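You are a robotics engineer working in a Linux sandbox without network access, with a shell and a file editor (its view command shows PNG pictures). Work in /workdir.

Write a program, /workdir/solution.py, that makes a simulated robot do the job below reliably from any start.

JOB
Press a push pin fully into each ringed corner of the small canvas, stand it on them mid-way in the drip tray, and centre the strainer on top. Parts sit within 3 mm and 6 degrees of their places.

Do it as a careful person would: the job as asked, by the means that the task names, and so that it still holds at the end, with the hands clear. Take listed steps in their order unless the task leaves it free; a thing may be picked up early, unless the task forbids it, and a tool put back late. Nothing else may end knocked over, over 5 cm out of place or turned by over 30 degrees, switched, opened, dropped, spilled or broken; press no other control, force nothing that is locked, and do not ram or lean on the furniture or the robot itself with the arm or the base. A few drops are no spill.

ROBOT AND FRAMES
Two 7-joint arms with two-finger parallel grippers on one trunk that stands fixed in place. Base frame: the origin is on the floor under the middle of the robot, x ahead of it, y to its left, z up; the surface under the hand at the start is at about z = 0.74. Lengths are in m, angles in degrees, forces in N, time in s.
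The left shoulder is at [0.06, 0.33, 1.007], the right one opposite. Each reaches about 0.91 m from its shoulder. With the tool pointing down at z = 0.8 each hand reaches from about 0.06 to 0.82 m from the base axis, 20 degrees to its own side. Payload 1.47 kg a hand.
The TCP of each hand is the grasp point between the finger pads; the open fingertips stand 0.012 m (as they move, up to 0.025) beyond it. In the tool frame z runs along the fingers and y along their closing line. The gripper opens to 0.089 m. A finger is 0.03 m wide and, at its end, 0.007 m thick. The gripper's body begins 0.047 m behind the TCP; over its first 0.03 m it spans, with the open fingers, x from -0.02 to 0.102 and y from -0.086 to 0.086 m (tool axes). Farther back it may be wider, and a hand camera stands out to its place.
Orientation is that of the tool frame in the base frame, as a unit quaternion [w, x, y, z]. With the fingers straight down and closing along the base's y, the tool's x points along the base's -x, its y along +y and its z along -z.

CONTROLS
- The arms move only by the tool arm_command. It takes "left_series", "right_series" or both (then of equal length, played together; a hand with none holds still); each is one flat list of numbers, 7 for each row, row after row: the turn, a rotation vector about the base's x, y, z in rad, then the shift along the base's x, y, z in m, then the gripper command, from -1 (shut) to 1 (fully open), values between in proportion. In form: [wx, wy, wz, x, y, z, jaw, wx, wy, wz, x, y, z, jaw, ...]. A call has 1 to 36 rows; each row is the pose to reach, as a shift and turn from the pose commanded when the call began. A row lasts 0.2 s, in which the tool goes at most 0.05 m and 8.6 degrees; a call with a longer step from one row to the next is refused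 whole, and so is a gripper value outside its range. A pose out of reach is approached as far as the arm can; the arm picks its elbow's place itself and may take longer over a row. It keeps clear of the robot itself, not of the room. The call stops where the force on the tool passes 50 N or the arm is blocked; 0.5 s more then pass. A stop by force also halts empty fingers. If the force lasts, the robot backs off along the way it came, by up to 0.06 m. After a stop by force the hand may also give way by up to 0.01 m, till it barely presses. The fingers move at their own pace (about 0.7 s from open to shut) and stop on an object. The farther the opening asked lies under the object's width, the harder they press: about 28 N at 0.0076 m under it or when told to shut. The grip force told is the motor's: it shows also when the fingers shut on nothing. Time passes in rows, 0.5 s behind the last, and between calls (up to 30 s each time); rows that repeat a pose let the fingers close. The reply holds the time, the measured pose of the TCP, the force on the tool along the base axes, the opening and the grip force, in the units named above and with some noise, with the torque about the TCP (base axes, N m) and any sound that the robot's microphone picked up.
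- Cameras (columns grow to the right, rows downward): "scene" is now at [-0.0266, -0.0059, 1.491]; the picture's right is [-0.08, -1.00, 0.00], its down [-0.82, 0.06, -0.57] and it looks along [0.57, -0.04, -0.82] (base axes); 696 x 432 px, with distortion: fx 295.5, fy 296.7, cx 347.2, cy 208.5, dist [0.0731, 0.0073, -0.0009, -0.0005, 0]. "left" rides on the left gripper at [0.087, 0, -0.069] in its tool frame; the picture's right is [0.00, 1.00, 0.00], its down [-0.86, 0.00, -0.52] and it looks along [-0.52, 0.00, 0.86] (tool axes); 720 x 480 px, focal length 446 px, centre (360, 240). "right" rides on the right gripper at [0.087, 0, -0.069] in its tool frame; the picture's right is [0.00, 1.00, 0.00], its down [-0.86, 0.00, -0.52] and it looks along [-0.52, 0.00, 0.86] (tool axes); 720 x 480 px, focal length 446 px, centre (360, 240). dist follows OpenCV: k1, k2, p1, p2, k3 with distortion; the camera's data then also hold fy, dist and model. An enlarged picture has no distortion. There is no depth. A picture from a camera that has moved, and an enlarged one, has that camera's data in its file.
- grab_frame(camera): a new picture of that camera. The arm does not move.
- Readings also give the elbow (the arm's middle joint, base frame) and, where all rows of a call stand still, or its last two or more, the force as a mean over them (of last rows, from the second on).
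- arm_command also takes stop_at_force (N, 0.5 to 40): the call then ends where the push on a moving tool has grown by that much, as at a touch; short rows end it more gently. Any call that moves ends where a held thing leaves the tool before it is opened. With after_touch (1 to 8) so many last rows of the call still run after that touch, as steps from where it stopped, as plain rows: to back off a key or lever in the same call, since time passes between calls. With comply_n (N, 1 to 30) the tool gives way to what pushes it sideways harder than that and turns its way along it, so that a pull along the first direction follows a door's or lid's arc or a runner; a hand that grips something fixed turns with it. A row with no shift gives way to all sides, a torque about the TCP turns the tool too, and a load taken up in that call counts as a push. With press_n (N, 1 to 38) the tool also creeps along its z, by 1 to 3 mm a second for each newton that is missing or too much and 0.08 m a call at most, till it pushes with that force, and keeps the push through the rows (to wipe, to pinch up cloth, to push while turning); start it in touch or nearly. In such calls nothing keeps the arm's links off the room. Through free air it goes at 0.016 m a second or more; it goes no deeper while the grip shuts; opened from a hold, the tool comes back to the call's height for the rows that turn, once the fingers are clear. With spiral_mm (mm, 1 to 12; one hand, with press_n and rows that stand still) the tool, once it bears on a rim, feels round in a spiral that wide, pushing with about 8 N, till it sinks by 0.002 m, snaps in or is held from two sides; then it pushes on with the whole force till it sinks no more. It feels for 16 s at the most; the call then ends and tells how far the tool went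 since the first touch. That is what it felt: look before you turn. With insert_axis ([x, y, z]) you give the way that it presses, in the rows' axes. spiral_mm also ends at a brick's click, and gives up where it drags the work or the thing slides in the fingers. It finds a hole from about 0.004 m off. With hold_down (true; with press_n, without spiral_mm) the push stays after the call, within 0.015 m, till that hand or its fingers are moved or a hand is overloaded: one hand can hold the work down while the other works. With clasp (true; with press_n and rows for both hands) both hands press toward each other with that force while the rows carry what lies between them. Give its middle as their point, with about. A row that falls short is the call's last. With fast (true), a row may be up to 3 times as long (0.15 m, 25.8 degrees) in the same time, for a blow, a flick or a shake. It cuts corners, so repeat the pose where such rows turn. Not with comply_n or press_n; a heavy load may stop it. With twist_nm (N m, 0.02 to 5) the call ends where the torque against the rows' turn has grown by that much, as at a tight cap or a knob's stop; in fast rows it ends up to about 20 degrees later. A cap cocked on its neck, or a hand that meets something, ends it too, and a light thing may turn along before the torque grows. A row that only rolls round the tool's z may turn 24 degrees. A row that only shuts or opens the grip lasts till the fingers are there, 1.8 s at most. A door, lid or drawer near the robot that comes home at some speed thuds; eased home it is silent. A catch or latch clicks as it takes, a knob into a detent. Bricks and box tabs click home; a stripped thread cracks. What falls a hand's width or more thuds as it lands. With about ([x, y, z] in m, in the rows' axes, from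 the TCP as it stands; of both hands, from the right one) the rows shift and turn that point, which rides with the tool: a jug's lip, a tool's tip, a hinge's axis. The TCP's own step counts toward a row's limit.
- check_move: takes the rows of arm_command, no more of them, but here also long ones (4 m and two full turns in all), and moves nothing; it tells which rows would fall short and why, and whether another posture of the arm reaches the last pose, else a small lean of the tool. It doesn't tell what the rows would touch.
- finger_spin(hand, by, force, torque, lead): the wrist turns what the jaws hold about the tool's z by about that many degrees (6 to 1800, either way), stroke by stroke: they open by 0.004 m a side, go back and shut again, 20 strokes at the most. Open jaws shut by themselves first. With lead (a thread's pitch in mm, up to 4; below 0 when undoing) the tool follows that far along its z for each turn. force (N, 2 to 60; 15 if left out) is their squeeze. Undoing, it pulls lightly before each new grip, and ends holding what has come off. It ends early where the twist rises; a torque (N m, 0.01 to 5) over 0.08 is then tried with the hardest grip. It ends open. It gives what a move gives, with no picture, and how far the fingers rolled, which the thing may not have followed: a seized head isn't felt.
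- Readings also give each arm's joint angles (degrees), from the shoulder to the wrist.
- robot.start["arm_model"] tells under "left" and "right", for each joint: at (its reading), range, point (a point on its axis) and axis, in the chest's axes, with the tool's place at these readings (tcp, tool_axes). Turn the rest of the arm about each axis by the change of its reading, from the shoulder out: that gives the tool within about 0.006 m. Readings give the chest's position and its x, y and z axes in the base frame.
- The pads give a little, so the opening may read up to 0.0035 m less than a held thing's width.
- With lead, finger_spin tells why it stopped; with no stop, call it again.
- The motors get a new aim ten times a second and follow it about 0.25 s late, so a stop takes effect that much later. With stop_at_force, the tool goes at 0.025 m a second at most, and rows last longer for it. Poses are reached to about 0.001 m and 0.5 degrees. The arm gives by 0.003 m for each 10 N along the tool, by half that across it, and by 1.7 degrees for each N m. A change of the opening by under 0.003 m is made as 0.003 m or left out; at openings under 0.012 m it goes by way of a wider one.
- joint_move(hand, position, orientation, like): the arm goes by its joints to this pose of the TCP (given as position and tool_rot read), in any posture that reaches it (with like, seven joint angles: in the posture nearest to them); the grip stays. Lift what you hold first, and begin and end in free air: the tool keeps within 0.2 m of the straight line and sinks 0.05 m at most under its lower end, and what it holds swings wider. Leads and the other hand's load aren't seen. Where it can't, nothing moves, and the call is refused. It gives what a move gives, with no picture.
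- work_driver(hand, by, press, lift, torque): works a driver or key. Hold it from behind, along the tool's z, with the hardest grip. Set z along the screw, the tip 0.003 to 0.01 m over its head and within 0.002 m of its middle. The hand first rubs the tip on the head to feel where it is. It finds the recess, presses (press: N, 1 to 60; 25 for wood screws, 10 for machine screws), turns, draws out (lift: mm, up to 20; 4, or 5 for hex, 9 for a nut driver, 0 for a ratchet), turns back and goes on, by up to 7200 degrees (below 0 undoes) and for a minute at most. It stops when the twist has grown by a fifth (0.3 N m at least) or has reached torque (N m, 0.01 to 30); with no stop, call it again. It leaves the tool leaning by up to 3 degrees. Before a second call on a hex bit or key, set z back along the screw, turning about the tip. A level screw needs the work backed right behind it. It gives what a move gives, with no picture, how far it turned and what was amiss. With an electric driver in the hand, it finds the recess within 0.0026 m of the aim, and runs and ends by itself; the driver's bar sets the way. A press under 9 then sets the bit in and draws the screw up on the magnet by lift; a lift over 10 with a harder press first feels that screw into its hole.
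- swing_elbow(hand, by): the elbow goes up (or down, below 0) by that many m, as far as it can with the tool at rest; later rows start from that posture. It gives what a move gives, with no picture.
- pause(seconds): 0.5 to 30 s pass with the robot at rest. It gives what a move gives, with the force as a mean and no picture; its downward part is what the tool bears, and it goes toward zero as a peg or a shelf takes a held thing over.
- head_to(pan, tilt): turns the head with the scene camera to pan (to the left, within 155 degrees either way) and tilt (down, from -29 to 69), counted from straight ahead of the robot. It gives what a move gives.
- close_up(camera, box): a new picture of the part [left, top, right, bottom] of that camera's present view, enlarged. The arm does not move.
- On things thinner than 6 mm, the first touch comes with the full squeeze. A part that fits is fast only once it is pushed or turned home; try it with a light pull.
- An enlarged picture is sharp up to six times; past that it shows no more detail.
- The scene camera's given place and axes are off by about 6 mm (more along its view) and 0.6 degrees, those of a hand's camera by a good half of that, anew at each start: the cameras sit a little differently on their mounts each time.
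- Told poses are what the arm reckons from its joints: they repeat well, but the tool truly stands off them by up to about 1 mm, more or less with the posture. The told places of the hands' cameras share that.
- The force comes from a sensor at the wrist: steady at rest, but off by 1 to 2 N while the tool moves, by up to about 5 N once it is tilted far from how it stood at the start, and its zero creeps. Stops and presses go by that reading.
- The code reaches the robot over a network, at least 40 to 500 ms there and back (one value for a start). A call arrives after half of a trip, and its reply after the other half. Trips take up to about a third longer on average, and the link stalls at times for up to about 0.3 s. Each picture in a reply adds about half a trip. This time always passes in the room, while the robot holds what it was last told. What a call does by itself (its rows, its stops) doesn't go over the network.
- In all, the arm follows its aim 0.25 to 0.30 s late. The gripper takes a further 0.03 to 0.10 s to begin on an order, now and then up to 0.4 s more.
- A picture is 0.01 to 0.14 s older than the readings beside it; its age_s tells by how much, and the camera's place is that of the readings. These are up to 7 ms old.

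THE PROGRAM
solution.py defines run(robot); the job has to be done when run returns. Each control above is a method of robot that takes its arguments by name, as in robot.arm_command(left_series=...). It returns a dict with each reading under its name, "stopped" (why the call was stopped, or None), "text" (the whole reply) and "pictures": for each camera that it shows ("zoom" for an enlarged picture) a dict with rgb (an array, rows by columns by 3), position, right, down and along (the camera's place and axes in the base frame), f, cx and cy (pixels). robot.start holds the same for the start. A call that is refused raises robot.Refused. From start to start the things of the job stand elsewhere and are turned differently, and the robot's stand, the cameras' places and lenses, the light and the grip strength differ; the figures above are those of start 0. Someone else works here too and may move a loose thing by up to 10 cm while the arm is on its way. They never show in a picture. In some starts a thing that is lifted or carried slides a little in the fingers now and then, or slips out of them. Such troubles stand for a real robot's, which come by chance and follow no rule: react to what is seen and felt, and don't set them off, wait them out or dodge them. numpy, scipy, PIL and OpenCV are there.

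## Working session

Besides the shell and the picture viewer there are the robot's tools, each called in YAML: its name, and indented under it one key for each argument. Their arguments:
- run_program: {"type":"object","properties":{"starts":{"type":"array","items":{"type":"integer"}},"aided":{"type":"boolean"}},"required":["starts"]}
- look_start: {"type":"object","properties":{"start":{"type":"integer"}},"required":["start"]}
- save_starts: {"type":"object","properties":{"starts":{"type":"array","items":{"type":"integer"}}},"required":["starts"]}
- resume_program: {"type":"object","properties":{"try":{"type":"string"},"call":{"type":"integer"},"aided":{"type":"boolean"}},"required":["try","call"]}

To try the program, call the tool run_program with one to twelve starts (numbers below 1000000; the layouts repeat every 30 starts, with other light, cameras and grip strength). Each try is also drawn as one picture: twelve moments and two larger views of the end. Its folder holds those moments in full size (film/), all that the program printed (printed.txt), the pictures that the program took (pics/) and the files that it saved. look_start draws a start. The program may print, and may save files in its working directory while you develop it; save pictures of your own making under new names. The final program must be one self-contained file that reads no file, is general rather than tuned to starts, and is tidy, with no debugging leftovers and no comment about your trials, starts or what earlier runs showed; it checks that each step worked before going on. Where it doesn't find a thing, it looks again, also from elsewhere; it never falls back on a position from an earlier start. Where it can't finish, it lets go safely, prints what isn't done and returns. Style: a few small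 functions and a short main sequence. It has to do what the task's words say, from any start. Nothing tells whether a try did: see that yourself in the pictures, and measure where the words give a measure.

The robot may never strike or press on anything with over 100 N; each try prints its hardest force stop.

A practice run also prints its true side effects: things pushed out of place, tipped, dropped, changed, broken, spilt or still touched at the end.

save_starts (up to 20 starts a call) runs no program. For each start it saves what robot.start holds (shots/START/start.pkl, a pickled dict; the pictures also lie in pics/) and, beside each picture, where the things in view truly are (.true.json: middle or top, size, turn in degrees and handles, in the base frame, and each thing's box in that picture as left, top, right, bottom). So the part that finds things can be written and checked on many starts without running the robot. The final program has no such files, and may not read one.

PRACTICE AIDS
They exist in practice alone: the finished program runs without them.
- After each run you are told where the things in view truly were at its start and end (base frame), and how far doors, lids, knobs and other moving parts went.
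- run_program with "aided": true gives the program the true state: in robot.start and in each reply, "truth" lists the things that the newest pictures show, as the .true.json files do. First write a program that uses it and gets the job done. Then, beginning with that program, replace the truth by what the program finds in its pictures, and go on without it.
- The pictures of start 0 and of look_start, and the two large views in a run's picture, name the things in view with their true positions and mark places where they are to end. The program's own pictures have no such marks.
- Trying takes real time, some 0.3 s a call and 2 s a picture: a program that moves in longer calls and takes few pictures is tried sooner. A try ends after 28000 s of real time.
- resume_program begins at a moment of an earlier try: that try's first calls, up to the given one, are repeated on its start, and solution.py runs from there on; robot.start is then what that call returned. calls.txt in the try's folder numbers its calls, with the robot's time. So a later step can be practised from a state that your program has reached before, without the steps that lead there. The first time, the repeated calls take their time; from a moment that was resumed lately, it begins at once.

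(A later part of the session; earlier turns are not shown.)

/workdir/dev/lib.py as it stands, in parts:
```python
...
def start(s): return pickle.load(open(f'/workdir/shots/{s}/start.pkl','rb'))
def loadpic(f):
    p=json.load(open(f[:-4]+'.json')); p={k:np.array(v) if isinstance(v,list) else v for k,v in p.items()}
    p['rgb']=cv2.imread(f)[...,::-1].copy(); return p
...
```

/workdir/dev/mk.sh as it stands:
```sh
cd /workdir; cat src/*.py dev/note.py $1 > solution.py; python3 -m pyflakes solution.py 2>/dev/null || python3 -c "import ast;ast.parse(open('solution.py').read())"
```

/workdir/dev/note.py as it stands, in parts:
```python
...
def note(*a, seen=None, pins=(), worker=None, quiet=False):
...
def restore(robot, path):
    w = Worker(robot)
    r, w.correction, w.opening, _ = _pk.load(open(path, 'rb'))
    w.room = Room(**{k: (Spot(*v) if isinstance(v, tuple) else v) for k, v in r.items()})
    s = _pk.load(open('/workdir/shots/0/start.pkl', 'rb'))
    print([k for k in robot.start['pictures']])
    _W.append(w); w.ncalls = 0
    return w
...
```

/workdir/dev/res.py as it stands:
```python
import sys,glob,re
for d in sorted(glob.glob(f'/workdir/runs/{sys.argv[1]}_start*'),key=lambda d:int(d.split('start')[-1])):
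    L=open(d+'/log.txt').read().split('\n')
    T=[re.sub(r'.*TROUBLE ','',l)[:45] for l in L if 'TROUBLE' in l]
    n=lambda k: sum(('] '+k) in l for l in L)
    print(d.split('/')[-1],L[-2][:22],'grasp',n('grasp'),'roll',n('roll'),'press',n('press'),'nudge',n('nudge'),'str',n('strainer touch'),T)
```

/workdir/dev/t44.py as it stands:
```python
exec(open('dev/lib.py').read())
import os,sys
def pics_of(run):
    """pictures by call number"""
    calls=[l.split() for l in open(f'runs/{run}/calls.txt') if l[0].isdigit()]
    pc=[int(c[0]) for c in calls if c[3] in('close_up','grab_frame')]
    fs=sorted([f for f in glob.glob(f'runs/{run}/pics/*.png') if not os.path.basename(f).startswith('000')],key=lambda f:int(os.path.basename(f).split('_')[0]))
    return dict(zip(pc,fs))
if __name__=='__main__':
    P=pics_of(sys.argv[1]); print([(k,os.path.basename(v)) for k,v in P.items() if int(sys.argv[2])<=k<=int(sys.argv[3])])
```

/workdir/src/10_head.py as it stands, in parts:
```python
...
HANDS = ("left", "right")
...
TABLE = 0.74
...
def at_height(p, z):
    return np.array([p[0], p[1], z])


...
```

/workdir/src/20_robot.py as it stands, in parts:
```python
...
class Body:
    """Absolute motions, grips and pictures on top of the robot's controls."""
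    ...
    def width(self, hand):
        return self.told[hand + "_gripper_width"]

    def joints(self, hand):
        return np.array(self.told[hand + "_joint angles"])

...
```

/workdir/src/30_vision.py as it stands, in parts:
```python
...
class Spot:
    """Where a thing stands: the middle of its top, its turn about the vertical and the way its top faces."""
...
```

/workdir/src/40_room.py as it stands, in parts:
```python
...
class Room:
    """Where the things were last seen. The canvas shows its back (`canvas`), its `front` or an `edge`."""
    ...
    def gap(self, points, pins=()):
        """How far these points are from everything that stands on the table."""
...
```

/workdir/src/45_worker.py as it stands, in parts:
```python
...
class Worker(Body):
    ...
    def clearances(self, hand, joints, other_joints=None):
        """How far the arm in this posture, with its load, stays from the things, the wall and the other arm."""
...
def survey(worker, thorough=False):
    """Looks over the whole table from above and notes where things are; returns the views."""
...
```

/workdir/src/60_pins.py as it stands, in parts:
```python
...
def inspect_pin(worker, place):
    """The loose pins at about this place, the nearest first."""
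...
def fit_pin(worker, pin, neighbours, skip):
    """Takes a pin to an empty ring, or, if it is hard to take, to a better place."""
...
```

```bash
cd /workdir; python3 dev/res.py 051; grep -E "press|top|held|survey|standing|TROUBLE" runs/051_start64/log.txt | cut -c1-330
```

```text
051_start54 [351 481s r537] END grasp 4 roll 0 press 4 nudge 0 str 1 []
051_start55 [463 788s r765] END grasp 5 roll 0 press 4 nudge 2 str 3 ['the left hand did not get to its place (stopp']
051_start56 [418 680s r647] END grasp 6 roll 0 press 4 nudge 2 str 1 []
051_start57 [469 695s r676] END grasp 5 roll 0 press 7 nudge 1 str 1 []
051_start58 [472 775s r751] END grasp 6 roll 1 press 4 nudge 2 str 1 ["the left hand doesn't hold the strainer"]
051_start59 [450 656s r712] END grasp 5 roll 0 press 4 nudge 2 str 1 ["the right hand doesn't hold the canvas"]
051_start60 [433 683s r689] END grasp 6 roll 0 press 4 nudge 3 str 1 []
051_start61 [375 537s r588] END grasp 4 roll 0 press 4 nudge 2 str 1 []
051_start62 [439 578s r635] END grasp 7 roll 1 press 4 nudge 0 str 1 []
051_start63 [394 586s r594] END grasp 4 roll 0 press 4 nudge 2 str 2 []
051_start64 [515 756s r742] END grasp 5 roll 0 press 6 nudge 8 str 1 []
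051_start77 [495 727s r700] END grasp 6 roll 0 press 5 nudge 2 str 2 ['only 3 of the four pins are in']
[12 19s r34] survey Spot([412.5   5. ],51.6) None None Spot([675.7 -36.4],44.7) Spot([ 538.7 -135.3],0.0) Spot([554.8 151.2],134.6) Spot([736.5 166.4],-49.8) 4
[40 76s r94] survey Spot([408.7   7.9],51.8) None None Spot([676.1 -37.1],44.8) Spot([ 535.3 -132.3],0.0) Spot([555.1 150.8],135.1) Spot([736.9 166.8],-49.7) 4
[61 112s r128] held left Pin([-8.8  0.2 20.9],[ 1.    0.01 -0.04]) 0.6
[74 131s r149] held right Pin([-1.2 -0.6 36.6],[ 0.01 -0.    1.  ]) 0.66
[94 156s r172] press False 12.3/0.0 9.8/0.1 8.9/0.3 7.9/0.1 6.4/2.2 6.0/2.9 5.7/4.5 4.9/5.6 4.4/7.5 4.0/9.7 3.7/9.4 3.4/11.8 2.7/12.9 2.4/13.9 1.9/15.4 1.4/17.6 0.1/17.3 -1.0/17.0 -2.8/17.7
[103 167s r181] top 0.7181813539439567 [-0.3217  0.2931  0.7   ]
[127 205s r222] held left Pin([-9.5  0.3 19.8],[1.   0.03 0.01]) 0.6
[137 221s r243] held right Pin([-1.5 -0.9 34.8],[ 0.01 -0.02  1.  ]) 0.65
[154 243s r267] press False 11.5/0.0 10.2/-0.6 8.8/-0.4 7.7/1.3 7.2/3.2 6.3/5.2 6.0/6.9 5.8/8.1 5.3/9.3 5.0/10.6 4.3/12.3 3.5/15.7 3.1/16.7 1.1/16.2 -0.6/16.4 -1.1/17.0 -2.9/16.9
[163 254s r277] top 0.9428827153783295 [0.5735 0.3688 0.9   ]
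[193 295s r327] held left Pin([ 8.2 -0.5 21. ],[-1.   -0.03 -0.  ]) 0.59
[205 313s r347] held right Pin([-0.2  0.1 33.7],[0.   0.02 1.  ]) 0.65
[224 337s r376] press False 12.0/0.0 10.0/-0.1 9.0/-0.2 7.9/2.2 7.4/3.6 6.5/5.3 6.0/8.1 5.9/9.4 5.2/9.6 4.8/11.8 4.6/13.3 4.2/15.1 3.6/15.8 2.3/17.0 1.4/16.9 -1.1/17.4 -2.5/17.0
[233 348s r386] top 1.2346555422782513 [0.5771 0.2515 1.2   ]
[251 369s r406] press True 13.2/0.0 11.9/0.0 9.8/-0.1 9.1/0.1 7.2/0.4 6.4/0.0 4.1/0.0 2.2/0.0 1.2/0.3 1.2/3.8 1.2/5.2 1.1/9.1 0.9/10.2 0.8/12.4 0.5/15.8 0.4/16.7 0.3/18.4 -2.8/14.2
[257 376s r415] top -2.68946227478922 [-0.1229  0.1515 -2.7   ]
[301 433s r473] held right Pin([-9.2  0.7 19.1],[1.   0.02 0.01]) 0.53
[314 453s r495] held left Pin([ 1.3 -0.6 34.1],[-0. -0.  1.]) 0.63
[334 477s r525] press False 12.4/0.0 11.2/-0.3 9.4/-0.4 8.3/-0.2 7.2/2.0 6.7/3.3 5.9/4.4 5.4/6.2 5.1/7.9 4.6/8.6 4.1/10.4 3.9/11.4 3.6/12.5 3.3/14.2 3.1/15.6 1.3/16.5 -0.3/16.1 -0.9/17.1 -2.6/17.2
[343 488s r536] top 3.126752925228941 [ 0.5476 -0.3279  3.1   ]
[360 507s r554] press True 12.3/0.0 11.2/0.0 9.5/0.2 8.5/-0.5 6.9/0.2 5.4/-0.2 4.5/-0.2 2.8/1.4 3.0/4.3 2.8/6.8 2.8/7.7 2.7/8.6 2.5/11.5 2.4/13.1 2.4/15.7 2.6/17.0 -0.4/13.8
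[366 514s r562] top -0.01331711934852986 [ 0.8476 -0.2279 -0.1   ]
[380 534s r581] survey Spot([411.5   7.6],51.1,z753.8,t0.4) None None Spot([676.4 -37.2],44.7) Spot([ 535.6 -132. ],0.0) Spot([551.1 149.2],134.9) Spot([735.1 169. ],-49.6) 4
[408 593s r638] standing Spot([677.3 -39.4],43.5) Spot([674.8 -39.5],45.2) [] []
[419 612s r652] standing Spot([676.7 -43.6],46.0) Spot([675.  -39.2],45.2) [] []
[429 627s r663] standing Spot([676.8 -43.7],46.0) Spot([675.1 -39.4],45.2) [] []
[439 644s r674] standing Spot([676.7 -43.8],46.0) Spot([674.9 -39.4],45.2) [] []
[449 660s r683] standing Spot([675.8 -43.3],45.8) Spot([674.9 -39.5],45.2) [] []
[459 674s r693] standing Spot([674.9 -41.9],45.8) Spot([675.1 -39.5],45.2) [] []
[469 689s r701] standing Spot([674.7 -41.6],45.8) Spot([674.9 -39.3],45.2) [] []
[479 704s r711] standing Spot([676.3 -40.2],45.8) Spot([675.  -39.4],45.2) [] []
[489 719s r719] standing Spot([674.8 -38.5],46.0) Spot([674.9 -39.4],45.2) [] []
[491 721s r721] standing Spot([674.7 -38.5],46.0) Spot([674.8 -39.4],45.2) [] []
[491 721s r721] strainer on top None []
[514 753s r741] standing Spot([674.6 -38.8],46.0) Spot([675.  -39.5],45.2) [] []
[514 753s r741] strainer on top Spot([674.  -39.3],0.0) []
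```

```bash
cd /workdir; grep -E "survey|standing|down|eased|gripped|grasp|nudge|drag|refresh" runs/051_start57/log.txt | cut -c1-200; echo; grep -E "survey|grasp|plan|lower|nudge" runs/051_start56/log.txt | cut -c1-200
```

```text
[12 21s r33] survey Spot([466.2 -15.8],40.6) None None Spot([ 678.1 -106.9],45.1) Spot([ 574.  -267.5],0.0) Spot([553.8  77.5],134.7) Spot([772.  94.],-46.7) 4
[40 80s r91] survey Spot([466.9 -15.6],40.6) None None Spot([ 678.2 -106.5],45.1) Spot([ 573.6 -264.7],0.0) Spot([556.6  74.9],134.7) Spot([772.3  94.3],-46.8) 4
[52 104s r113] grasp right collar 15.8 Pin([ 663.4 -110.3  751.5],[-0.24 -0.97  0.03]) 0
[61 119s r123] down [-0.1022  0.1683  0.5833] [ 0.1 -0.6  2.5]
[63 122s r125] eased [-0.3022  0.1683  0.5833] [ 0.3 -0.4  0.8]
[64 123s r126] gripped [-0.4022  0.1683  0.5833] [ 0.3 -0.1  0.1]
[138 220s r222] grasp right collar 15.8 Pin([641.  -65.  751.5],[-0.47 -0.88  0.03]) 0
[148 235s r233] down [-0.3233 -0.0588  0.6833] [-0.5 -0.3  1.4]
[149 236s r234] eased [-0.4233 -0.0588  0.6833] [-0.4 -0.3  0.7]
[150 237s r235] gripped [-0.3233 -0.1588  0.8833] [-0.1 -0.3  0.5]
[223 331s r342] refresh Spot([ 678.2 -106.5],45.1) Spot([469.8 -13.6],40.2) Spot([556.6  74.9],134.7) [] [] []
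[225 334s r346] grasp left collar 15.8 Pin([374.5  57.  747.5],[0.8  0.6  0.03]) 0
[232 345s r353] down [-0.2601 -0.3737  0.0833] [0.3 0.3 0.6]
[232 345s r353] eased [-0.2601 -0.3737  0.0833] [0.3 0.3 0.6]
[233 346s r354] gripped [-0.4601 -0.3737  0.0833] [ 0.2 -0.1  0.2]
[285 415s r430] refresh Spot([ 678.2 -106.5],45.1) Spot([469.5 -14.3],39.8) Spot([555.1  77.8],134.6) [] [] []
[287 418s r433] grasp left body 5.5 Pin([627.3  15.1 747.5],[0.53 0.84 0.03]) 0
[296 434s r444] down [-0.5364  0.3053 -0.5174] [ 0.2 -0.2  0.3]
[296 434s r444] eased [-0.5364  0.3053 -0.5174] [ 0.2 -0.2  0.3]
[297 435s r445] gripped [-0.6364  0.1053  0.3826] [-0.1 -0.6  1.5]
[310 455s r463] grasp right collar 15.8 Pin([ 619.1 -103.6  751.5],[0.51 0.86 0.03]) 0
[318 465s r470] down [ 0.1423 -0.346   0.4833] [-0.6 -0.9  0.7]
[318 465s r470] eased [ 0.1423 -0.346   0.4833] [-0.6 -0.9  0.7]
[319 466s r472] gripped [ 0.5423 -0.646   0.3833] [ 1.2 -1.2  2. ]
[402 577s r586] survey Spot([470.9 -15.4],39.7,z755.0,t0.3) None None Spot([ 674.7 -111.8],45.3) Spot([ 574. -265.],0.0) Spot([556.7  74.7],134.8) Spot([772.3  94.2],-46.8) 4
[431 639s r644] standing Spot([ 675.6 -112.9],45.2) Spot([ 674.5 -111.5],45.3) [] []
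[431 639s r644] nudge 1 [0.1425 1.7367] 0.0 [0. 0. 0. 0.]
[441 655s r653] standing Spot([ 674.7 -111.2],45.5) Spot([ 674.6 -111.6],45.3) [] []
[443 657s r655] standing Spot([ 674.6 -111.3],45.5) Spot([ 674.5 -111.7],45.3) [] []
[468 692s r675] standing Spot([ 674.4 -111.1],45.5) Spot([ 674.5 -111.6],45.3) [] []

[12 20s r32] survey Spot([361.9 -17. ],86.7) None None Spot([603.1  98.9],0.1) Spot([667.2 -83.2],0.0) Spot([374.  143.5],0.1) Spot([572.  289.9],-3.3) 4
[40 79s r91] survey Spot([364.7 -20. ],86.8) None None Spot([605.6 102.6],0.2) Spot([671.3 -85.8],0.0) Spot([373.6 148.2],0.1) Spot([563.9 293. ],-3.2) 4
[45 92s r102] grasp right collar 15.8 Pin([514.3 -86.1 747.5],[-0.88  0.47  0.03]) 0
[101 178s r184] grasp left collar 15.8 Pin([549.5  83.5 751.5],[-0.96 -0.27  0.03]) 0
[167 280s r290] grasp left body 11.9 Pin([368.4  84.2 747.5],[-0.58 -0.81  0.03]) 0
[189 313s r321] grasp left collar 15.8 Pin([569.8 142.4 751.5],[ 0.94 -0.35  0.03]) 0
[251 401s r409] grasp left body 11.9 Pin([481.8 162.2 747.5],[1.   0.04 0.03]) 0
[270 430s r433] grasp left collar 15.8 Pin([570.7 144.5 751.5],[ 0.94 -0.34  0.03]) 0
[341 537s r536] survey Spot([368.9 -17.1],86.5,z754.4,t0.2) None None Spot([605.7 102.5],0.2) Spot([671.2 -85.6],0.0) Spot([385.5 148.8],0.2) Spot([566.  305.8],-6.0) 4
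[342 543s r540] plan left 180 (1, 0) [0.4578 0.0775 0.88  ] [ 0.   -0.71  0.71]
[359 575s r570] lower right Spot([599.7 102.5],180.2) 37 1
[369 599s r593] nudge 0 [2.6313 1.1763] 0.0 [0. 0. 0. 0.]
[379 614s r604] nudge 1 [-0.2614  1.3257] 0.0 [-0.0328  0.      0.      0.    ]
```

```bash
cd /workdir; python3 - <<'E'
import cv2,glob,numpy as np
fs=sorted(glob.glob('runs/051_start56/film/*.png')); ims=[cv2.imread(f) for f in fs]
o=[]
for f,i in zip(fs,ims):
    c=cv2.resize(i[40:300,130:430],None,fx=1.15,fy=1.15,interpolation=cv2.INTER_CUBIC)
    cv2.putText(c,f.split('/')[-1],(3,14),0,.5,(255,0,0),1); o.append(c)
cv2.imwrite('dev/m.png',np.vstack([np.hstack(o[k:k+4]) for k in (0,4,8)]))
E
cut -c1-170 runs/051_start56/log.txt | grep -vE "down|eased|gripped|press" | head -40
```

```text
[12 20s r32] survey Spot([361.9 -17. ],86.7) None None Spot([603.1  98.9],0.1) Spot([667.2 -83.2],0.0) Spot([374.  143.5],0.1) Spot([572.  289.9],-3.3) 4
[31 64s r71] checkpoint ready
[40 79s r91] survey Spot([364.7 -20. ],86.8) None None Spot([605.6 102.6],0.2) Spot([671.3 -85.8],0.0) Spot([373.6 148.2],0.1) Spot([563.9 293. ],-3.2) 4
[40 79s r92] loose [[0.523, -0.093, 0.75], [0.56, 0.086, 0.75], [0.654, 0.06, 0.75], [0.374, 0.091, 0.75], [0.472, 0.161, 0.75]]
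[45 92s r102] grasp right collar 15.8 Pin([514.3 -86.1 747.5],[-0.88  0.47  0.03]) 0
[60 118s r128] held right Pin([-7.8 -0.5 18. ],[ 1.   -0.03 -0.  ]) 0.56
[73 139s r150] held left Pin([-0.7  0.5 37.8],[ 0. -0.  1.]) 0.62
[95 170s r176] top 0.10660561733855708 [-0.219   0.1134  0.1   ]
[101 178s r184] grasp left collar 15.8 Pin([549.5  83.5 751.5],[-0.96 -0.27  0.03]) 0
[120 208s r215] held left Pin([-7.7 -0.4 17.6],[ 1.    0.07 -0.02]) 0.59
[133 229s r237] held right Pin([ 0.7  0.6 33.2],[-0.01  0.    1.  ]) 0.63
[153 257s r266] top 0.5305776340481689 [0.1945 0.5185 0.5   ]
[165 276s r286] refresh Spot([605.6 102.6],0.2) Spot([369.3 -16.6],86.3) Spot([375.8 146.1],0.2) [] [] []
[167 280s r290] grasp left body 11.9 Pin([368.4  84.2 747.5],[-0.58 -0.81  0.03]) 0
[189 313s r321] grasp left collar 15.8 Pin([569.8 142.4 751.5],[ 0.94 -0.35  0.03]) 0
[206 336s r344] held left Pin([-7.3 -0.6 18. ],[ 1.    0.03 -0.02]) 0.58
[218 356s r365] held right Pin([ 1.8  1.  34.5],[-0.01  0.02  1.  ]) 0.64
[243 390s r398] top -0.20988800683253722 [ 0.6144  0.6225 -0.3   ]
[249 397s r406] refresh Spot([605.6 102.6],0.2) Spot([369.3 -16.6],86.3) Spot([375.8 146.1],0.2) [] [] []
[251 401s r409] grasp left body 11.9 Pin([481.8 162.2 747.5],[1.   0.04 0.03]) 0
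[270 430s r433] grasp left collar 15.8 Pin([570.7 144.5 751.5],[ 0.94 -0.34  0.03]) 0
[290 462s r462] held left Pin([ 6.7  0.1 17. ],[-1.   -0.03 -0.  ]) 0.61
[300 481s r481] held right Pin([ 0.7  1.4 37.3],[-0.01  0.    1.  ]) 0.62
[328 518s r519] top -0.18014544919156636 [ 0.3203  0.2618 -0.2   ]
[330 520s r521] checkpoint pins
[341 537s r536] survey Spot([368.9 -17.1],86.5,z754.4,t0.2) None None Spot([605.7 102.5],0.2) Spot([671.2 -85.6],0.0) Spot([385.5 148.8],0.2) Spot([566.  305.8],-6.0) 4
[342 543s r540] plan left 180 (1, 0) [0.4578 0.0775 0.88  ] [ 0.   -0.71  0.71]
[345 547s r544] canvas Spot([368.9 -17.1],86.5,z754.4,t0.2) Spot([370.  -15.6],86.6,z756.1,t0.2) []
[359 575s r570] lower right Spot([599.7 102.5],180.2) 37 1
[363 585s r582] touch [ 0.2076 -0.2866 -0.5334] [-0.7  0.2 -0.3] []
[369 599s r593] standing Spot([603.3 101.8],-0.2) Spot([605.9 103. ],0.2) [] []
[369 599s r593] nudge 0 [2.6313 1.1763] 0.0 [0. 0. 0. 0.]
[379 614s r604] standing Spot([605.9 101.5],-0.6) Spot([605.7 102.8],0.2) [] []
[379 614s r604] nudge 1 [-0.2614  1.3257] 0.0 [-0.0328  0.      0.      0.    ]
[390 636s r619] standing Spot([606.1 103.4],-0.5) Spot([605.9 102.9],0.2) [] []
[390 636s r619] checkpoint centred
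[392 638s r622] standing Spot([606.  103.4],-0.5) Spot([605.8 102.9],0.2) [] []
[392 638s r622] strainer on top None []
[396 646s r626] strainer Spot([671.2 -85.6],0.0) Spot([671.2 -85.2],0.0) 0.8833333333333333 []
[411 666s r639] strainer touch [0.3984 0.2457 1.7   ] [-0.8 -0.2  0.8]
```

View /workdir/dev/m.png

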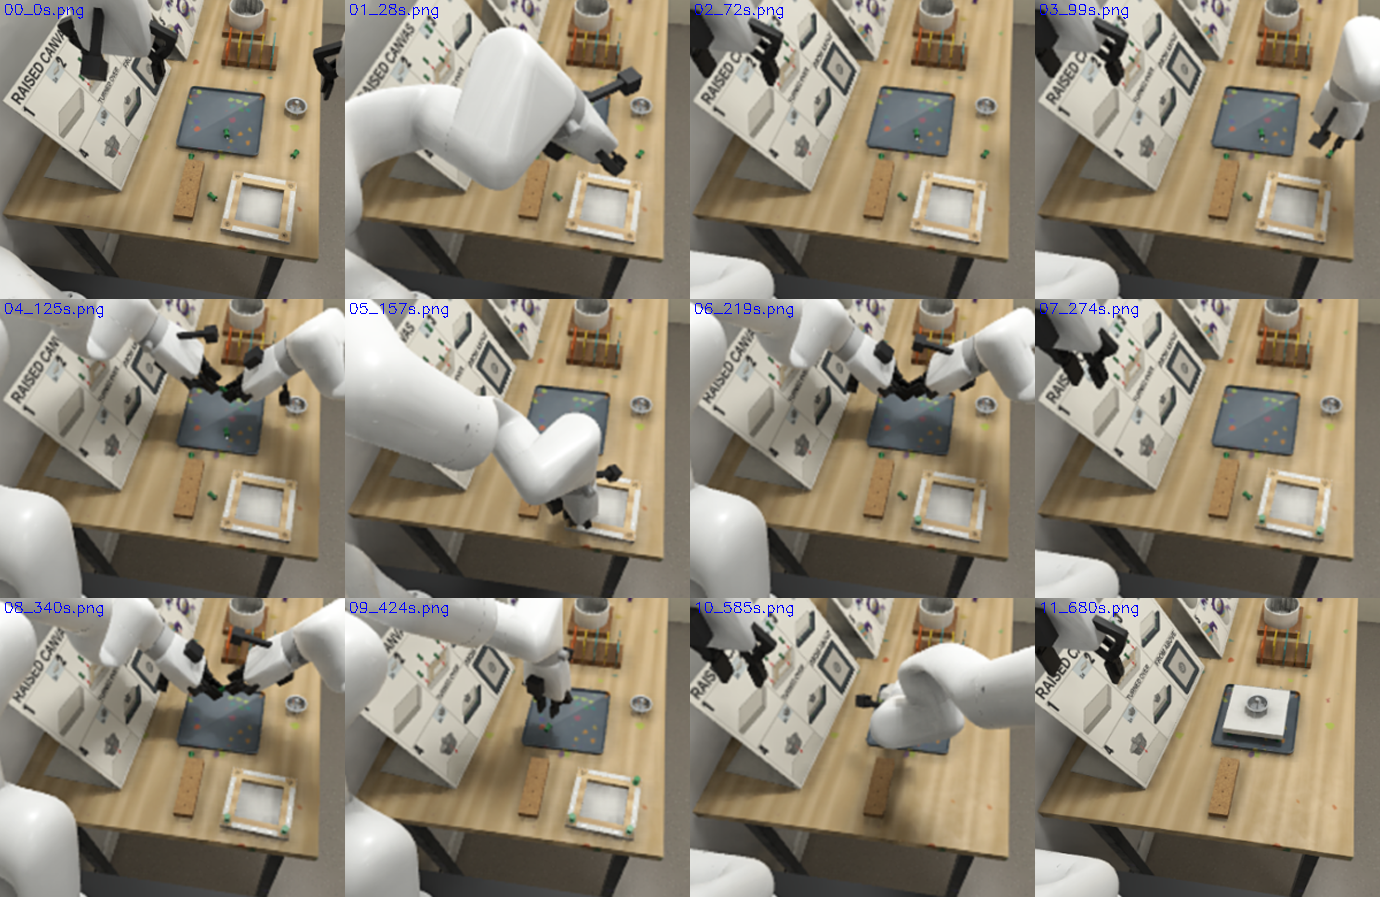

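```bash
cd /workdir; cat dev/f17.py; cat dev/resume_from; sed -n 262,312p runs/051_start56/calls.txt | awk '{printf "%s:%s ",$1,$4}'
```

```text
MAXT = 1
def run(robot):
    src, filled = open('/workdir/dev/resume_from').read().split()
    w = restore(robot, f'/workdir/runs/{src}/ready.pkl')
    s = _pk.load(open('/workdir/shots/9/start.pkl', 'rb'))
    robot.start['pictures'] = {**s['pictures'], **robot.start['pictures']}
    w.opening = {h: w.width(h) for h in HANDS}
    w.room.filled = set(range(int(filled)))
    global pick_pin
    _pp = pick_pin
    def pick_pin(*a):
        _pp(*a); note('PICKED'); raise SystemExit
    x = np.array(eval(open('/workdir/dev/target').read()))
    survey(w)
    w.room.loose = [x]
    for k in range(4):
        place = w.room.loose.pop(0); w.room.tried.append(place)
        pins = inspect_pin(w, place); note('pin', pins[0], things(w, 'pin', place))
        fit_pin(w, pins[0], pins[1:], (w.room.tries(place) - 1) % 3)
045_start37 3
262:arm_command 263:arm_command 264:arm_command 265:arm_command 266:arm_command 267:joint_move 268:close_up 269:joint_move 270:close_up 271:arm_command 272:joint_move 273:joint_move 274:arm_command 275:close_up 276:arm_command 277:arm_command 278:arm_command 279:arm_command 280:arm_command 281:arm_command 282:arm_command 283:arm_command 284:joint_move 285:joint_move 286:joint_move 287:arm_command 288:joint_move 289:close_up 290:close_up 291:arm_command 292:arm_command 293:arm_command 294:arm_command 295:arm_command 296:joint_move 297:joint_move 298:arm_command 299:close_up 300:close_up 301:arm_command 302:arm_command 303:arm_command 304:arm_command 305:arm_command 306:arm_command 307:arm_command 308:arm_command 309:arm_command 310:arm_command 311:arm_command 312:arm_command 
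```

```bash
cd /workdir; cat > dev/f19.py <<'E'


MAXT = 1
import sys as _sys
_inner = Body.call; _TL = [None]
def _traced(self, control, **k):
    before = {h: self.joints(h) for h in HANDS}
    r = _inner(self, control, **k)
    if control == 'joint_move':
        h = k['hand']
        q = self.robot.grab_frame(camera='scene'); tr = q['truth']
        t = [t for t in (tr['things'] if isinstance(tr, dict) else tr) if 'canvas leaflet' in t['name']]
        cl = np.array([self.clearances(h, j) for j in np.linspace(before[h], self.joints(h), 40)])
        note('MOVE', h, before[h].round().tolist(), self.joints(h).round().tolist(), (1e3 * cl.min(0)).round(), t and (t[0]['centre'], t[0]['yaw']))
    return r
Body.call = _traced
def run(robot):
    w = restore(robot, '/workdir/runs/051_start56/ready.pkl')
    s = _pk.load(open('/workdir/shots/9/start.pkl', 'rb'))
    robot.start['pictures'] = {**s['pictures'], **robot.start['pictures']}
    w.opening = {h: w.width(h) for h in HANDS}
    w.room.filled = {0, 1, 2}
    w.room.leaflet = Spot(np.array([.5639, .293, TABLE]), -3.2)
    w.room.canvas = replace(w.room.canvas, place=at_height([.3693, -.0166], w.room.canvas.place[2]))
    pins = inspect_pin(w, np.array([.565, .146, .751]))
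    fit_pin(w, pins[0], pins[1:], 0)
    survey(w)
E
sh dev/mk.sh dev/f19.py
```

```text
(no output)
```

resume_program:
  try: "051_start56"
  call: 266
  aided: true

```text
start 56: the program ran to its end; ended at 534 s after 82 calls; force stops 0; side effects: none; picture: runs/052_start56/film.png
truly, at the start (base frame, m): small white canvas middle [0.365, -0.019, 0.748], turned 87.0 degrees; pouring strainer middle [0.671, -0.086, 0.757], turned -30.0 degrees; large push pin middle [0.519, -0.089, 0.747], turned 61.0 degrees; large push pin middle [0.555, 0.084, 0.751], turned 105.0 degrees; large push pin middle [0.371, 0.088, 0.747], turned -92.0 degrees; large push pin middle [0.476, 0.161, 0.747], turned 90.0 degrees; cork block middle [0.385, 0.147, 0.75], turned 0.0 degrees; canvas leaflet middle [0.573, 0.387, 0.873], turned -3.0 degrees; drip tray middle [0.605, 0.102, 0.747], turned 0.0 degrees
truly, at the end (base frame, m): small white canvas middle [0.37, -0.017, 0.748], turned 86.0 degrees; pouring strainer middle [0.671, -0.086, 0.757], turned -30.0 degrees; large push pin middle [0.313, 0.049, 0.763], turned -109.0 degrees; large push pin middle [0.304, -0.074, 0.764], turned -9.0 degrees; large push pin middle [0.427, -0.084, 0.763], turned -157.0 degrees; large push pin middle [0.436, 0.04, 0.763], turned 169.0 degrees; cork block middle [0.385, 0.147, 0.75], turned 0.0 degrees; canvas leaflet middle [0.574, 0.4, 0.873], turned -6.0 degrees; drip tray middle [0.605, 0.102, 0.747], turned 0.0 degrees
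[]
```

```bash
cd /workdir; grep -E "MOVE|grasp" runs/052_start56/log.txt | cut -c1-260
```

```text
[1 426s r241] MOVE left [19.0, 23.0, 1.0, 111.0, -0.0, 46.0, 0.0] [26.0, 5.0, -3.0, 137.0, -55.0, 20.0, 83.0] [ 46. 256. 339. 201.  76.] ([0.574, 0.4, 0.873], -6.0)
[3 430s r244] MOVE left [26.0, 5.0, -3.0, 137.0, -55.0, 20.0, 83.0] [19.0, 24.0, 1.0, 102.0, -0.0, 55.0, 0.0] [ 81. 257. 339. 212.  76.] ([0.574, 0.4, 0.873], -6.0)
[4 430s r246] grasp left collar 15.8 Pin([570.8 144.3 751.5],[ 0.94 -0.34  0.03]) 0
[6 435s r248] MOVE left [19.0, 24.0, 1.0, 102.0, -1.0, 54.0, 0.0] [19.0, 24.0, 1.0, 110.0, -1.0, 45.0, 1.0] [ 44. 271. 399. 200. 100.] ([0.574, 0.4, 0.873], -6.0)
[16 449s r259] MOVE left [18.0, 23.0, 2.0, 110.0, -0.0, 45.0, 0.0] [7.0, 28.0, 0.0, 107.0, 58.0, 56.0, 58.0] [ 39. 210. 406. 102.  68.] ([0.574, 0.4, 0.873], -6.0)
[18 454s r263] MOVE right [0.0, -34.0, -0.0, 126.0, 0.0, 88.0, 0.0] [21.0, 30.0, 3.0, 96.0, 56.0, 49.0, -103.0] [122. 409.  34. 215. 499.] ([0.574, 0.4, 0.873], -6.0)
[29 471s r278] MOVE left [4.0, 23.0, -2.0, 107.0, 54.0, 62.0, 60.0] [1.0, -34.0, -0.0, 126.0, -0.0, 88.0, 0.0] [65. 85. 23. 92. 33.] ([0.574, 0.4, 0.873], -6.0)
[30 475s r281] MOVE right [24.0, 36.0, 6.0, 95.0, 61.0, 41.0, -106.0] [44.0, 18.0, 1.0, 112.0, -0.0, 50.0, 1.0] [ 67. 327. 185. 173. 333.] ([0.574, 0.4, 0.873], -6.0)
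[60 515s r312] MOVE right [43.0, 20.0, 2.0, 113.0, -1.0, 48.0, 0.0] [37.0, -36.0, -0.0, 137.0, -0.0, 48.0, -0.0] [ 40. 357. 191. 195. 336.] ([0.574, 0.4, 0.873], -6.0)
[63 520s r316] MOVE right [37.0, -36.0, -0.0, 137.0, -0.0, 49.0, 0.0] [18.0, 1.0, -2.0, 103.0, 0.0, 44.0, -0.0] [324. 498. 300. 446. 534.] ([0.574, 0.4, 0.873], -6.0)
[65 524s r318] MOVE right [18.0, 1.0, -2.0, 103.0, 0.0, 44.0, -0.0] [0.0, -34.0, 0.0, 126.0, -0.0, 88.0, 0.0] [328. 568. 439. 459. 579.] ([0.574, 0.4, 0.873], -6.0)
[66 527s r320] MOVE left [1.0, -34.0, -0.0, 126.0, -0.0, 88.0, 0.0] [19.0, 6.0, 3.0, 97.0, -0.0, 45.0, 0.0] [150.  84. 373. 240.  39.] ([0.574, 0.4, 0.873], -6.0)
[69 533s r324] MOVE left [19.0, 6.0, 4.0, 97.0, -0.0, 45.0, 0.0] [12.0, -42.0, 9.0, 140.0, 10.0, 51.0, -8.0] [256. 206. 371. 255.  20.] ([0.574, 0.4, 0.873], -6.0)
```

```bash
cd /workdir; sed -n 205,266p runs/051_start56/calls.txt | awk '{printf "%s:%s ",$1,$4}'; python3 - <<'E'
s=open('/workdir/dev/f19.py').read()
s=s.replace("np.array([.565, .146, .751])","np.array([.472, .161, .75])").replace("    survey(w)\n","").replace("if control == 'joint_move':\n        h = k['hand']","if control in ('joint_move', 'arm_command'):\n        h = k.get('hand') or ('left' if 'left_series' in k else 'right')")
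open('/workdir/dev/f19.py','w').write(s)
E
sh dev/mk.sh dev/f19.py
```

```text
205:close_up 206:close_up 207:arm_command 208:arm_command 209:arm_command 210:arm_command 211:arm_command 212:arm_command 213:arm_command 214:joint_move 215:joint_move 216:arm_command 217:close_up 218:close_up 219:arm_command 220:arm_command 221:arm_command 222:arm_command 223:arm_command 224:arm_command 225:arm_command 226:arm_command 227:arm_command 228:arm_command 229:arm_command 230:arm_command 231:arm_command 232:arm_command 233:arm_command 234:arm_command 235:arm_command 236:arm_command 237:arm_command 238:arm_command 239:arm_command 240:arm_command 241:arm_command 242:arm_command 243:arm_command 244:arm_command 245:arm_command 246:joint_move 247:joint_move 248:close_up 249:grab_frame 250:joint_move 251:close_up 252:arm_command 253:joint_move 254:arm_command 255:close_up 256:arm_command 257:arm_command 258:arm_command 259:arm_command 260:arm_command 261:joint_move 262:arm_command 263:arm_command 264:arm_command 265:arm_command 266:arm_command 
```

resume_program:
  try: "051_start56"
  call: 245
  aided: true

```text
start 56: the program ran to its end; ended at 446 s after 48 calls; force stops 0; side effects: none; picture: runs/053_start56/film.png
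truly, at the start (base frame, m): small white canvas middle [0.365, -0.019, 0.748], turned 87.0 degrees; pouring strainer middle [0.671, -0.086, 0.757], turned -30.0 degrees; large push pin middle [0.519, -0.089, 0.747], turned 61.0 degrees; large push pin middle [0.555, 0.084, 0.751], turned 105.0 degrees; large push pin middle [0.371, 0.088, 0.747], turned -92.0 degrees; large push pin middle [0.476, 0.161, 0.747], turned 90.0 degrees; cork block middle [0.385, 0.147, 0.75], turned 0.0 degrees; canvas leaflet middle [0.573, 0.387, 0.873], turned -3.0 degrees; drip tray middle [0.605, 0.102, 0.747], turned 0.0 degrees
truly, at the end (base frame, m): small white canvas middle [0.369, -0.018, 0.748], turned 86.0 degrees; pouring strainer middle [0.671, -0.086, 0.757], turned -30.0 degrees; large push pin middle [0.311, 0.048, 0.763], turned -109.0 degrees; large push pin middle [0.303, -0.075, 0.764], turned -9.0 degrees; large push pin middle [0.426, -0.084, 0.763], turned -157.0 degrees; large push pin middle [0.554, 0.149, 0.751], turned -111.0 degrees; drip tray middle [0.605, 0.102, 0.747], turned 0.0 degrees; cork block middle [0.385, 0.147, 0.75], turned 0.0 degrees; canvas leaflet middle [0.573, 0.387, 0.873], turned -3.0 degrees; long divider middle [0.855, 0.121, 0.775], turned 0.0 degrees; short divider middle [0.855, 0.089, 0.775], turned 0.0 degrees; medium divider middle [0.855, 0.057, 0.775], turned 0.0 degrees; slotted block middle [0.855, 0.057, 0.751], turned 0.0 degrees; short divider middle [0.855, 0.025, 0.775], turned 0.0 degrees; medium divider middle [0.855, -0.007, 0.775], turned 0.0 degrees
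[]
```

```bash
cd /workdir; grep -E "MOVE|grasp" runs/053_start56/log.txt | cut -c1-230; python3 dev/t44.py 051_start56 245 270
```

```text
[1 394s r211] MOVE right [34.0, 5.0, -0.0, 133.0, -0.0, 41.0, 0.0] [0.0, -34.0, -0.0, 126.0, -0.0, 88.0, 0.0] [ 40. 492. 307. 195. 458.] ([0.573, 0.387, 0.873], -3.0)
[2 398s r214] MOVE left [0.0, -34.0, -0.0, 126.0, -0.0, 88.0, 0.0] [25.0, -11.0, 2.0, 154.0, -61.0, 19.0, 90.0] [ 76.  77. 361. 207.  32.] ([0.573, 0.387, 0.873], -3.0)
[5 402s r218] MOVE left [25.0, -11.0, 2.0, 154.0, -61.0, 19.0, 90.0] [24.0, 8.0, -2.0, 125.0, 0.0, 47.0, 0.0] [ 76. 244. 350. 207.  45.] ([0.573, 0.387, 0.873], -3.0)
[6 402s r219] grasp left body 11.9 Pin([481.5 162.1 747.5],[1.   0.03 0.03]) 0
[7 405s r221] MOVE left [24.0, 8.0, -2.0, 125.0, 0.0, 47.0, 0.0] [24.0, 8.0, -2.0, 125.0, 0.0, 47.0, 0.0] [ 82. 262. 384. 237.  81.] ([0.573, 0.387, 0.873], -3.0)
[8 408s r224] MOVE left [24.0, 8.0, -2.0, 125.0, 0.0, 47.0, 0.0] [18.0, 8.0, 4.0, 129.0, -1.0, 42.0, -77.0] [ 61. 252. 382. 216.  77.] ([0.573, 0.387, 0.873], -3.0)
[9 412s r226] MOVE left [18.0, 8.0, 4.0, 129.0, -1.0, 42.0, -77.0] [17.0, 8.0, 5.0, 134.0, -2.0, 37.0, -154.0] [ 41. 246. 382. 196.  76.] ([0.573, 0.387, 0.873], -3.0)
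[10 413s r228] MOVE left [17.0, 8.0, 5.0, 134.0, -2.0, 37.0, -154.0] [17.0, 12.0, 5.0, 134.0, -3.0, 34.0, -154.0] [ 16. 254. 394. 171.  76.] ([0.573, 0.387, 0.873], -3.0)
[12 415s r230] MOVE left [17.0, 12.0, 5.0, 134.0, -3.0, 34.0, -154.0] [20.0, 13.0, 2.0, 135.0, -2.0, 30.0, -154.0] [  2. 254. 399. 157.  81.] ([0.573, 0.387, 0.873], -3.0)
[13 417s r232] MOVE left [20.0, 13.0, 2.0, 135.0, -2.0, 30.0, -154.0] [20.0, 13.0, 2.0, 135.0, -2.0, 30.0, -154.0] [  1. 254. 400. 157.  88.] ([0.573, 0.387, 0.873], -3.0)
[14 419s r234] MOVE left [20.0, 13.0, 2.0, 135.0, -2.0, 30.0, -154.0] [20.0, 13.0, 2.0, 135.0, -2.0, 30.0, -154.0] [  1. 254. 400. 157.  88.] ([0.573, 0.387, 0.873], -3.0)
[15 420s r235] MOVE left [20.0, 13.0, 2.0, 135.0, -2.0, 30.0, -154.0] [20.0, 13.0, 2.0, 134.0, -2.0, 30.0, -154.0] [  1. 254. 400. 156.  88.] ([0.573, 0.387, 0.873], -3.0)
[16 423s r237] MOVE left [20.0, 13.0, 2.0, 134.0, -2.0, 30.0, -154.0] [20.0, 16.0, 2.0, 135.0, -3.0, 27.0, -154.0] [-20. 254. 400. 136.  88.] ([0.573, 0.387, 0.873], -3.0)
[17 425s r239] MOVE left [20.0, 16.0, 2.0, 135.0, -3.0, 27.0, -154.0] [20.0, 17.0, 2.0, 134.0, -3.0, 28.0, -154.0] [-20. 262. 406. 136.  93.] ([0.573, 0.387, 0.873], -3.0)
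[18 427s r242] MOVE left [20.0, 17.0, 2.0, 134.0, -3.0, 28.0, -154.0] [20.0, 14.0, 2.0, 134.0, -3.0, 30.0, -154.0] [-19. 262. 402. 136.  89.] ([0.573, 0.387, 0.873], -3.0)
[19 428s r244] MOVE left [20.0, 14.0, 2.0, 134.0, -3.0, 30.0, -154.0] [19.0, 7.0, 3.0, 134.0, -1.0, 37.0, -155.0] [ -4. 262. 394. 152.  77.] ([0.573, 0.387, 0.873], -3.0)
[20 432s r247] MOVE left [19.0, 7.0, 3.0, 134.0, -1.0, 37.0, -155.0] [20.0, 14.0, 1.0, 124.0, -0.0, 41.0, -78.0] [ 45. 247. 394. 200.  77.] ([0.573, 0.387, 0.873], -3.0)
[21 435s r250] MOVE left [20.0, 14.0, 1.0, 124.0, -0.0, 41.0, -78.0] [21.0, 20.0, -1.0, 114.0, 0.0, 45.0, -0.0] [ 45. 253. 395. 200.  87.] ([0.573, 0.387, 0.873], -3.0)
[22 436s r252] MOVE left [21.0, 20.0, -1.0, 114.0, 0.0, 45.0, -0.0] [21.0, 25.0, -1.0, 116.0, 0.0, 39.0, -0.0] [  4. 263. 405. 159.  99.] ([0.573, 0.387, 0.873], -3.0)
[23 439s r254] MOVE left [21.0, 25.0, -1.0, 116.0, 0.0, 39.0, -0.0] [21.0, 27.0, -1.0, 116.0, 0.0, 37.0, -0.0] [-16. 264. 411. 139. 106.] ([0.573, 0.387, 0.873], -3.0)
[24 441s r256] MOVE left [21.0, 27.0, -1.0, 116.0, 0.0, 37.0, -0.0] [21.0, 27.0, -1.0, 116.0, 0.0, 37.0, -0.0] [-16. 264. 415. 139. 109.] ([0.573, 0.387, 0.873], -3.0)
[25 443s r258] MOVE left [21.0, 27.0, -1.0, 116.0, 0.0, 37.0, -0.0] [21.0, 27.0, -1.0, 116.0, 0.0, 37.0, -0.0] [-14. 263. 415. 141. 109.] ([0.573, 0.387, 0.873], -3.0)
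[26 445s r260] MOVE left [21.0, 27.0, -1.0, 116.0, 0.0, 37.0, -0.0] [21.0, 20.0, -1.0, 114.0, 0.0, 45.0, -0.0] [-14. 263. 405. 141.  98.] ([0.573, 0.387, 0.873], -3.0)
[(248, '286_zoom.png'), (249, '287_left.png'), (251, '290_zoom.png'), (255, '294_zoom.png'), (268, '308_zoom.png'), (270, '310_zoom.png')]
```

```bash
cd /workdir; python3 - <<'E'
exec(open('dev/t44.py').read().split("if __name__")[0])
P=pics_of('051_start56')
room=Room(leaflet=Spot(np.array([.568,.292,TABLE]),-3.))
for k in P:
    if 200<k<272:
        p=loadpic(P[k]); along=p['along']; 
        print(k,os.path.basename(P[k]),p['position'].round(3),along.round(2),p['right'].round(2),round(1e3*room.gap(p['position'])))
E
cat > dev/f20.py <<'E'

def run(robot):
    q = robot.grab_frame(camera='scene'); tr = q['truth']
    print([(t['centre'], t['yaw']) for t in (tr['things'] if isinstance(tr, dict) else tr) if 'canvas leaflet' in t['name']], robot.start['left_joint angles'], robot.start['left_position'])
E
sh dev/mk.sh dev/f20.py
```

```text
205 240_zoom.png [0.606 0.238 0.837] [-0.   -0.97 -0.24] [ 1. -0.  0.] 95
206 241_zoom.png [0.606 0.054 1.021] [-0.    0.24 -0.97] [1. 0. 0.] 351
217 253_zoom.png [ 0.5   -0.033  0.892] [-0.43 -0.29 -0.85] [ 0.56 -0.83 -0.01] 352
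218 254_zoom.png [ 0.5   -0.033  0.892] [-0.43 -0.29 -0.85] [ 0.56 -0.83 -0.01] 352
248 286_zoom.png [0.471 0.161 0.968] [ 0.  0. -1.] [ 0.14 -0.99 -0.  ] 239
249 287_left.png [0.471 0.161 0.968] [ 0.  0. -1.] [ 0.14 -0.99 -0.  ] 239
251 290_zoom.png [0.576 0.118 0.936] [-0.48  0.2  -0.86] [-0.38 -0.93 -0.  ] 251
255 294_zoom.png [0.561 0.164 0.873] [-0.49 -0.01 -0.87] [ 0.04 -1.   -0.01] 178
268 308_zoom.png [0.559 0.148 0.972] [ 0.  0. -1.] [ 0.18 -0.98 -0.  ] 248
270 310_zoom.png [0.667 0.109 0.94 ] [-0.49  0.18 -0.85] [-0.34 -0.94 -0.  ] 257
```

resume_program:
  try: "051_start56"
  call: 255
  aided: true

```text
start 56: the program ran to its end; ended at 407 s after 1 calls; force stops 0; side effects: none; picture: runs/054_start56/film.png
truly, at the start (base frame, m): small white canvas middle [0.365, -0.019, 0.748], turned 87.0 degrees; pouring strainer middle [0.671, -0.086, 0.757], turned -30.0 degrees; large push pin middle [0.519, -0.089, 0.747], turned 61.0 degrees; large push pin middle [0.555, 0.084, 0.751], turned 105.0 degrees; large push pin middle [0.371, 0.088, 0.747], turned -92.0 degrees; large push pin middle [0.476, 0.161, 0.747], turned 90.0 degrees; cork block middle [0.385, 0.147, 0.75], turned 0.0 degrees; canvas leaflet middle [0.573, 0.387, 0.873], turned -3.0 degrees; drip tray middle [0.605, 0.102, 0.747], turned 0.0 degrees
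truly, at the end (base frame, m): small white canvas middle [0.369, -0.018, 0.748], turned 86.0 degrees; pouring strainer middle [0.671, -0.086, 0.757], turned -30.0 degrees; large push pin middle [0.311, 0.048, 0.763], turned -109.0 degrees; large push pin middle [0.303, -0.075, 0.764], turned -9.0 degrees; large push pin middle [0.426, -0.084, 0.763], turned -157.0 degrees; large push pin middle [0.476, 0.161, 0.747], turned 90.0 degrees; cork block middle [0.385, 0.147, 0.75], turned 0.0 degrees; drip tray middle [0.605, 0.102, 0.747], turned 0.0 degrees; canvas leaflet middle [0.573, 0.387, 0.873], turned -3.0 degrees; long divider middle [0.855, 0.121, 0.775], turned 0.0 degrees; short divider middle [0.855, 0.089, 0.775], turned 0.0 degrees; medium divider middle [0.855, 0.057, 0.775], turned 0.0 degrees; slotted block middle [0.855, 0.057, 0.751], turned 0.0 degrees; short divider middle [0.855, 0.025, 0.775], turned 0.0 degrees; medium divider middle [0.855, -0.007, 0.775], turned 0.0 degrees
[([0.573, 0.387, 0.873], -3.0)] [25.2, 11.2, -2.9, 134.4, -0.7, 32.7, 25.3] [0.4764, 0.1614, 0.8013]
```

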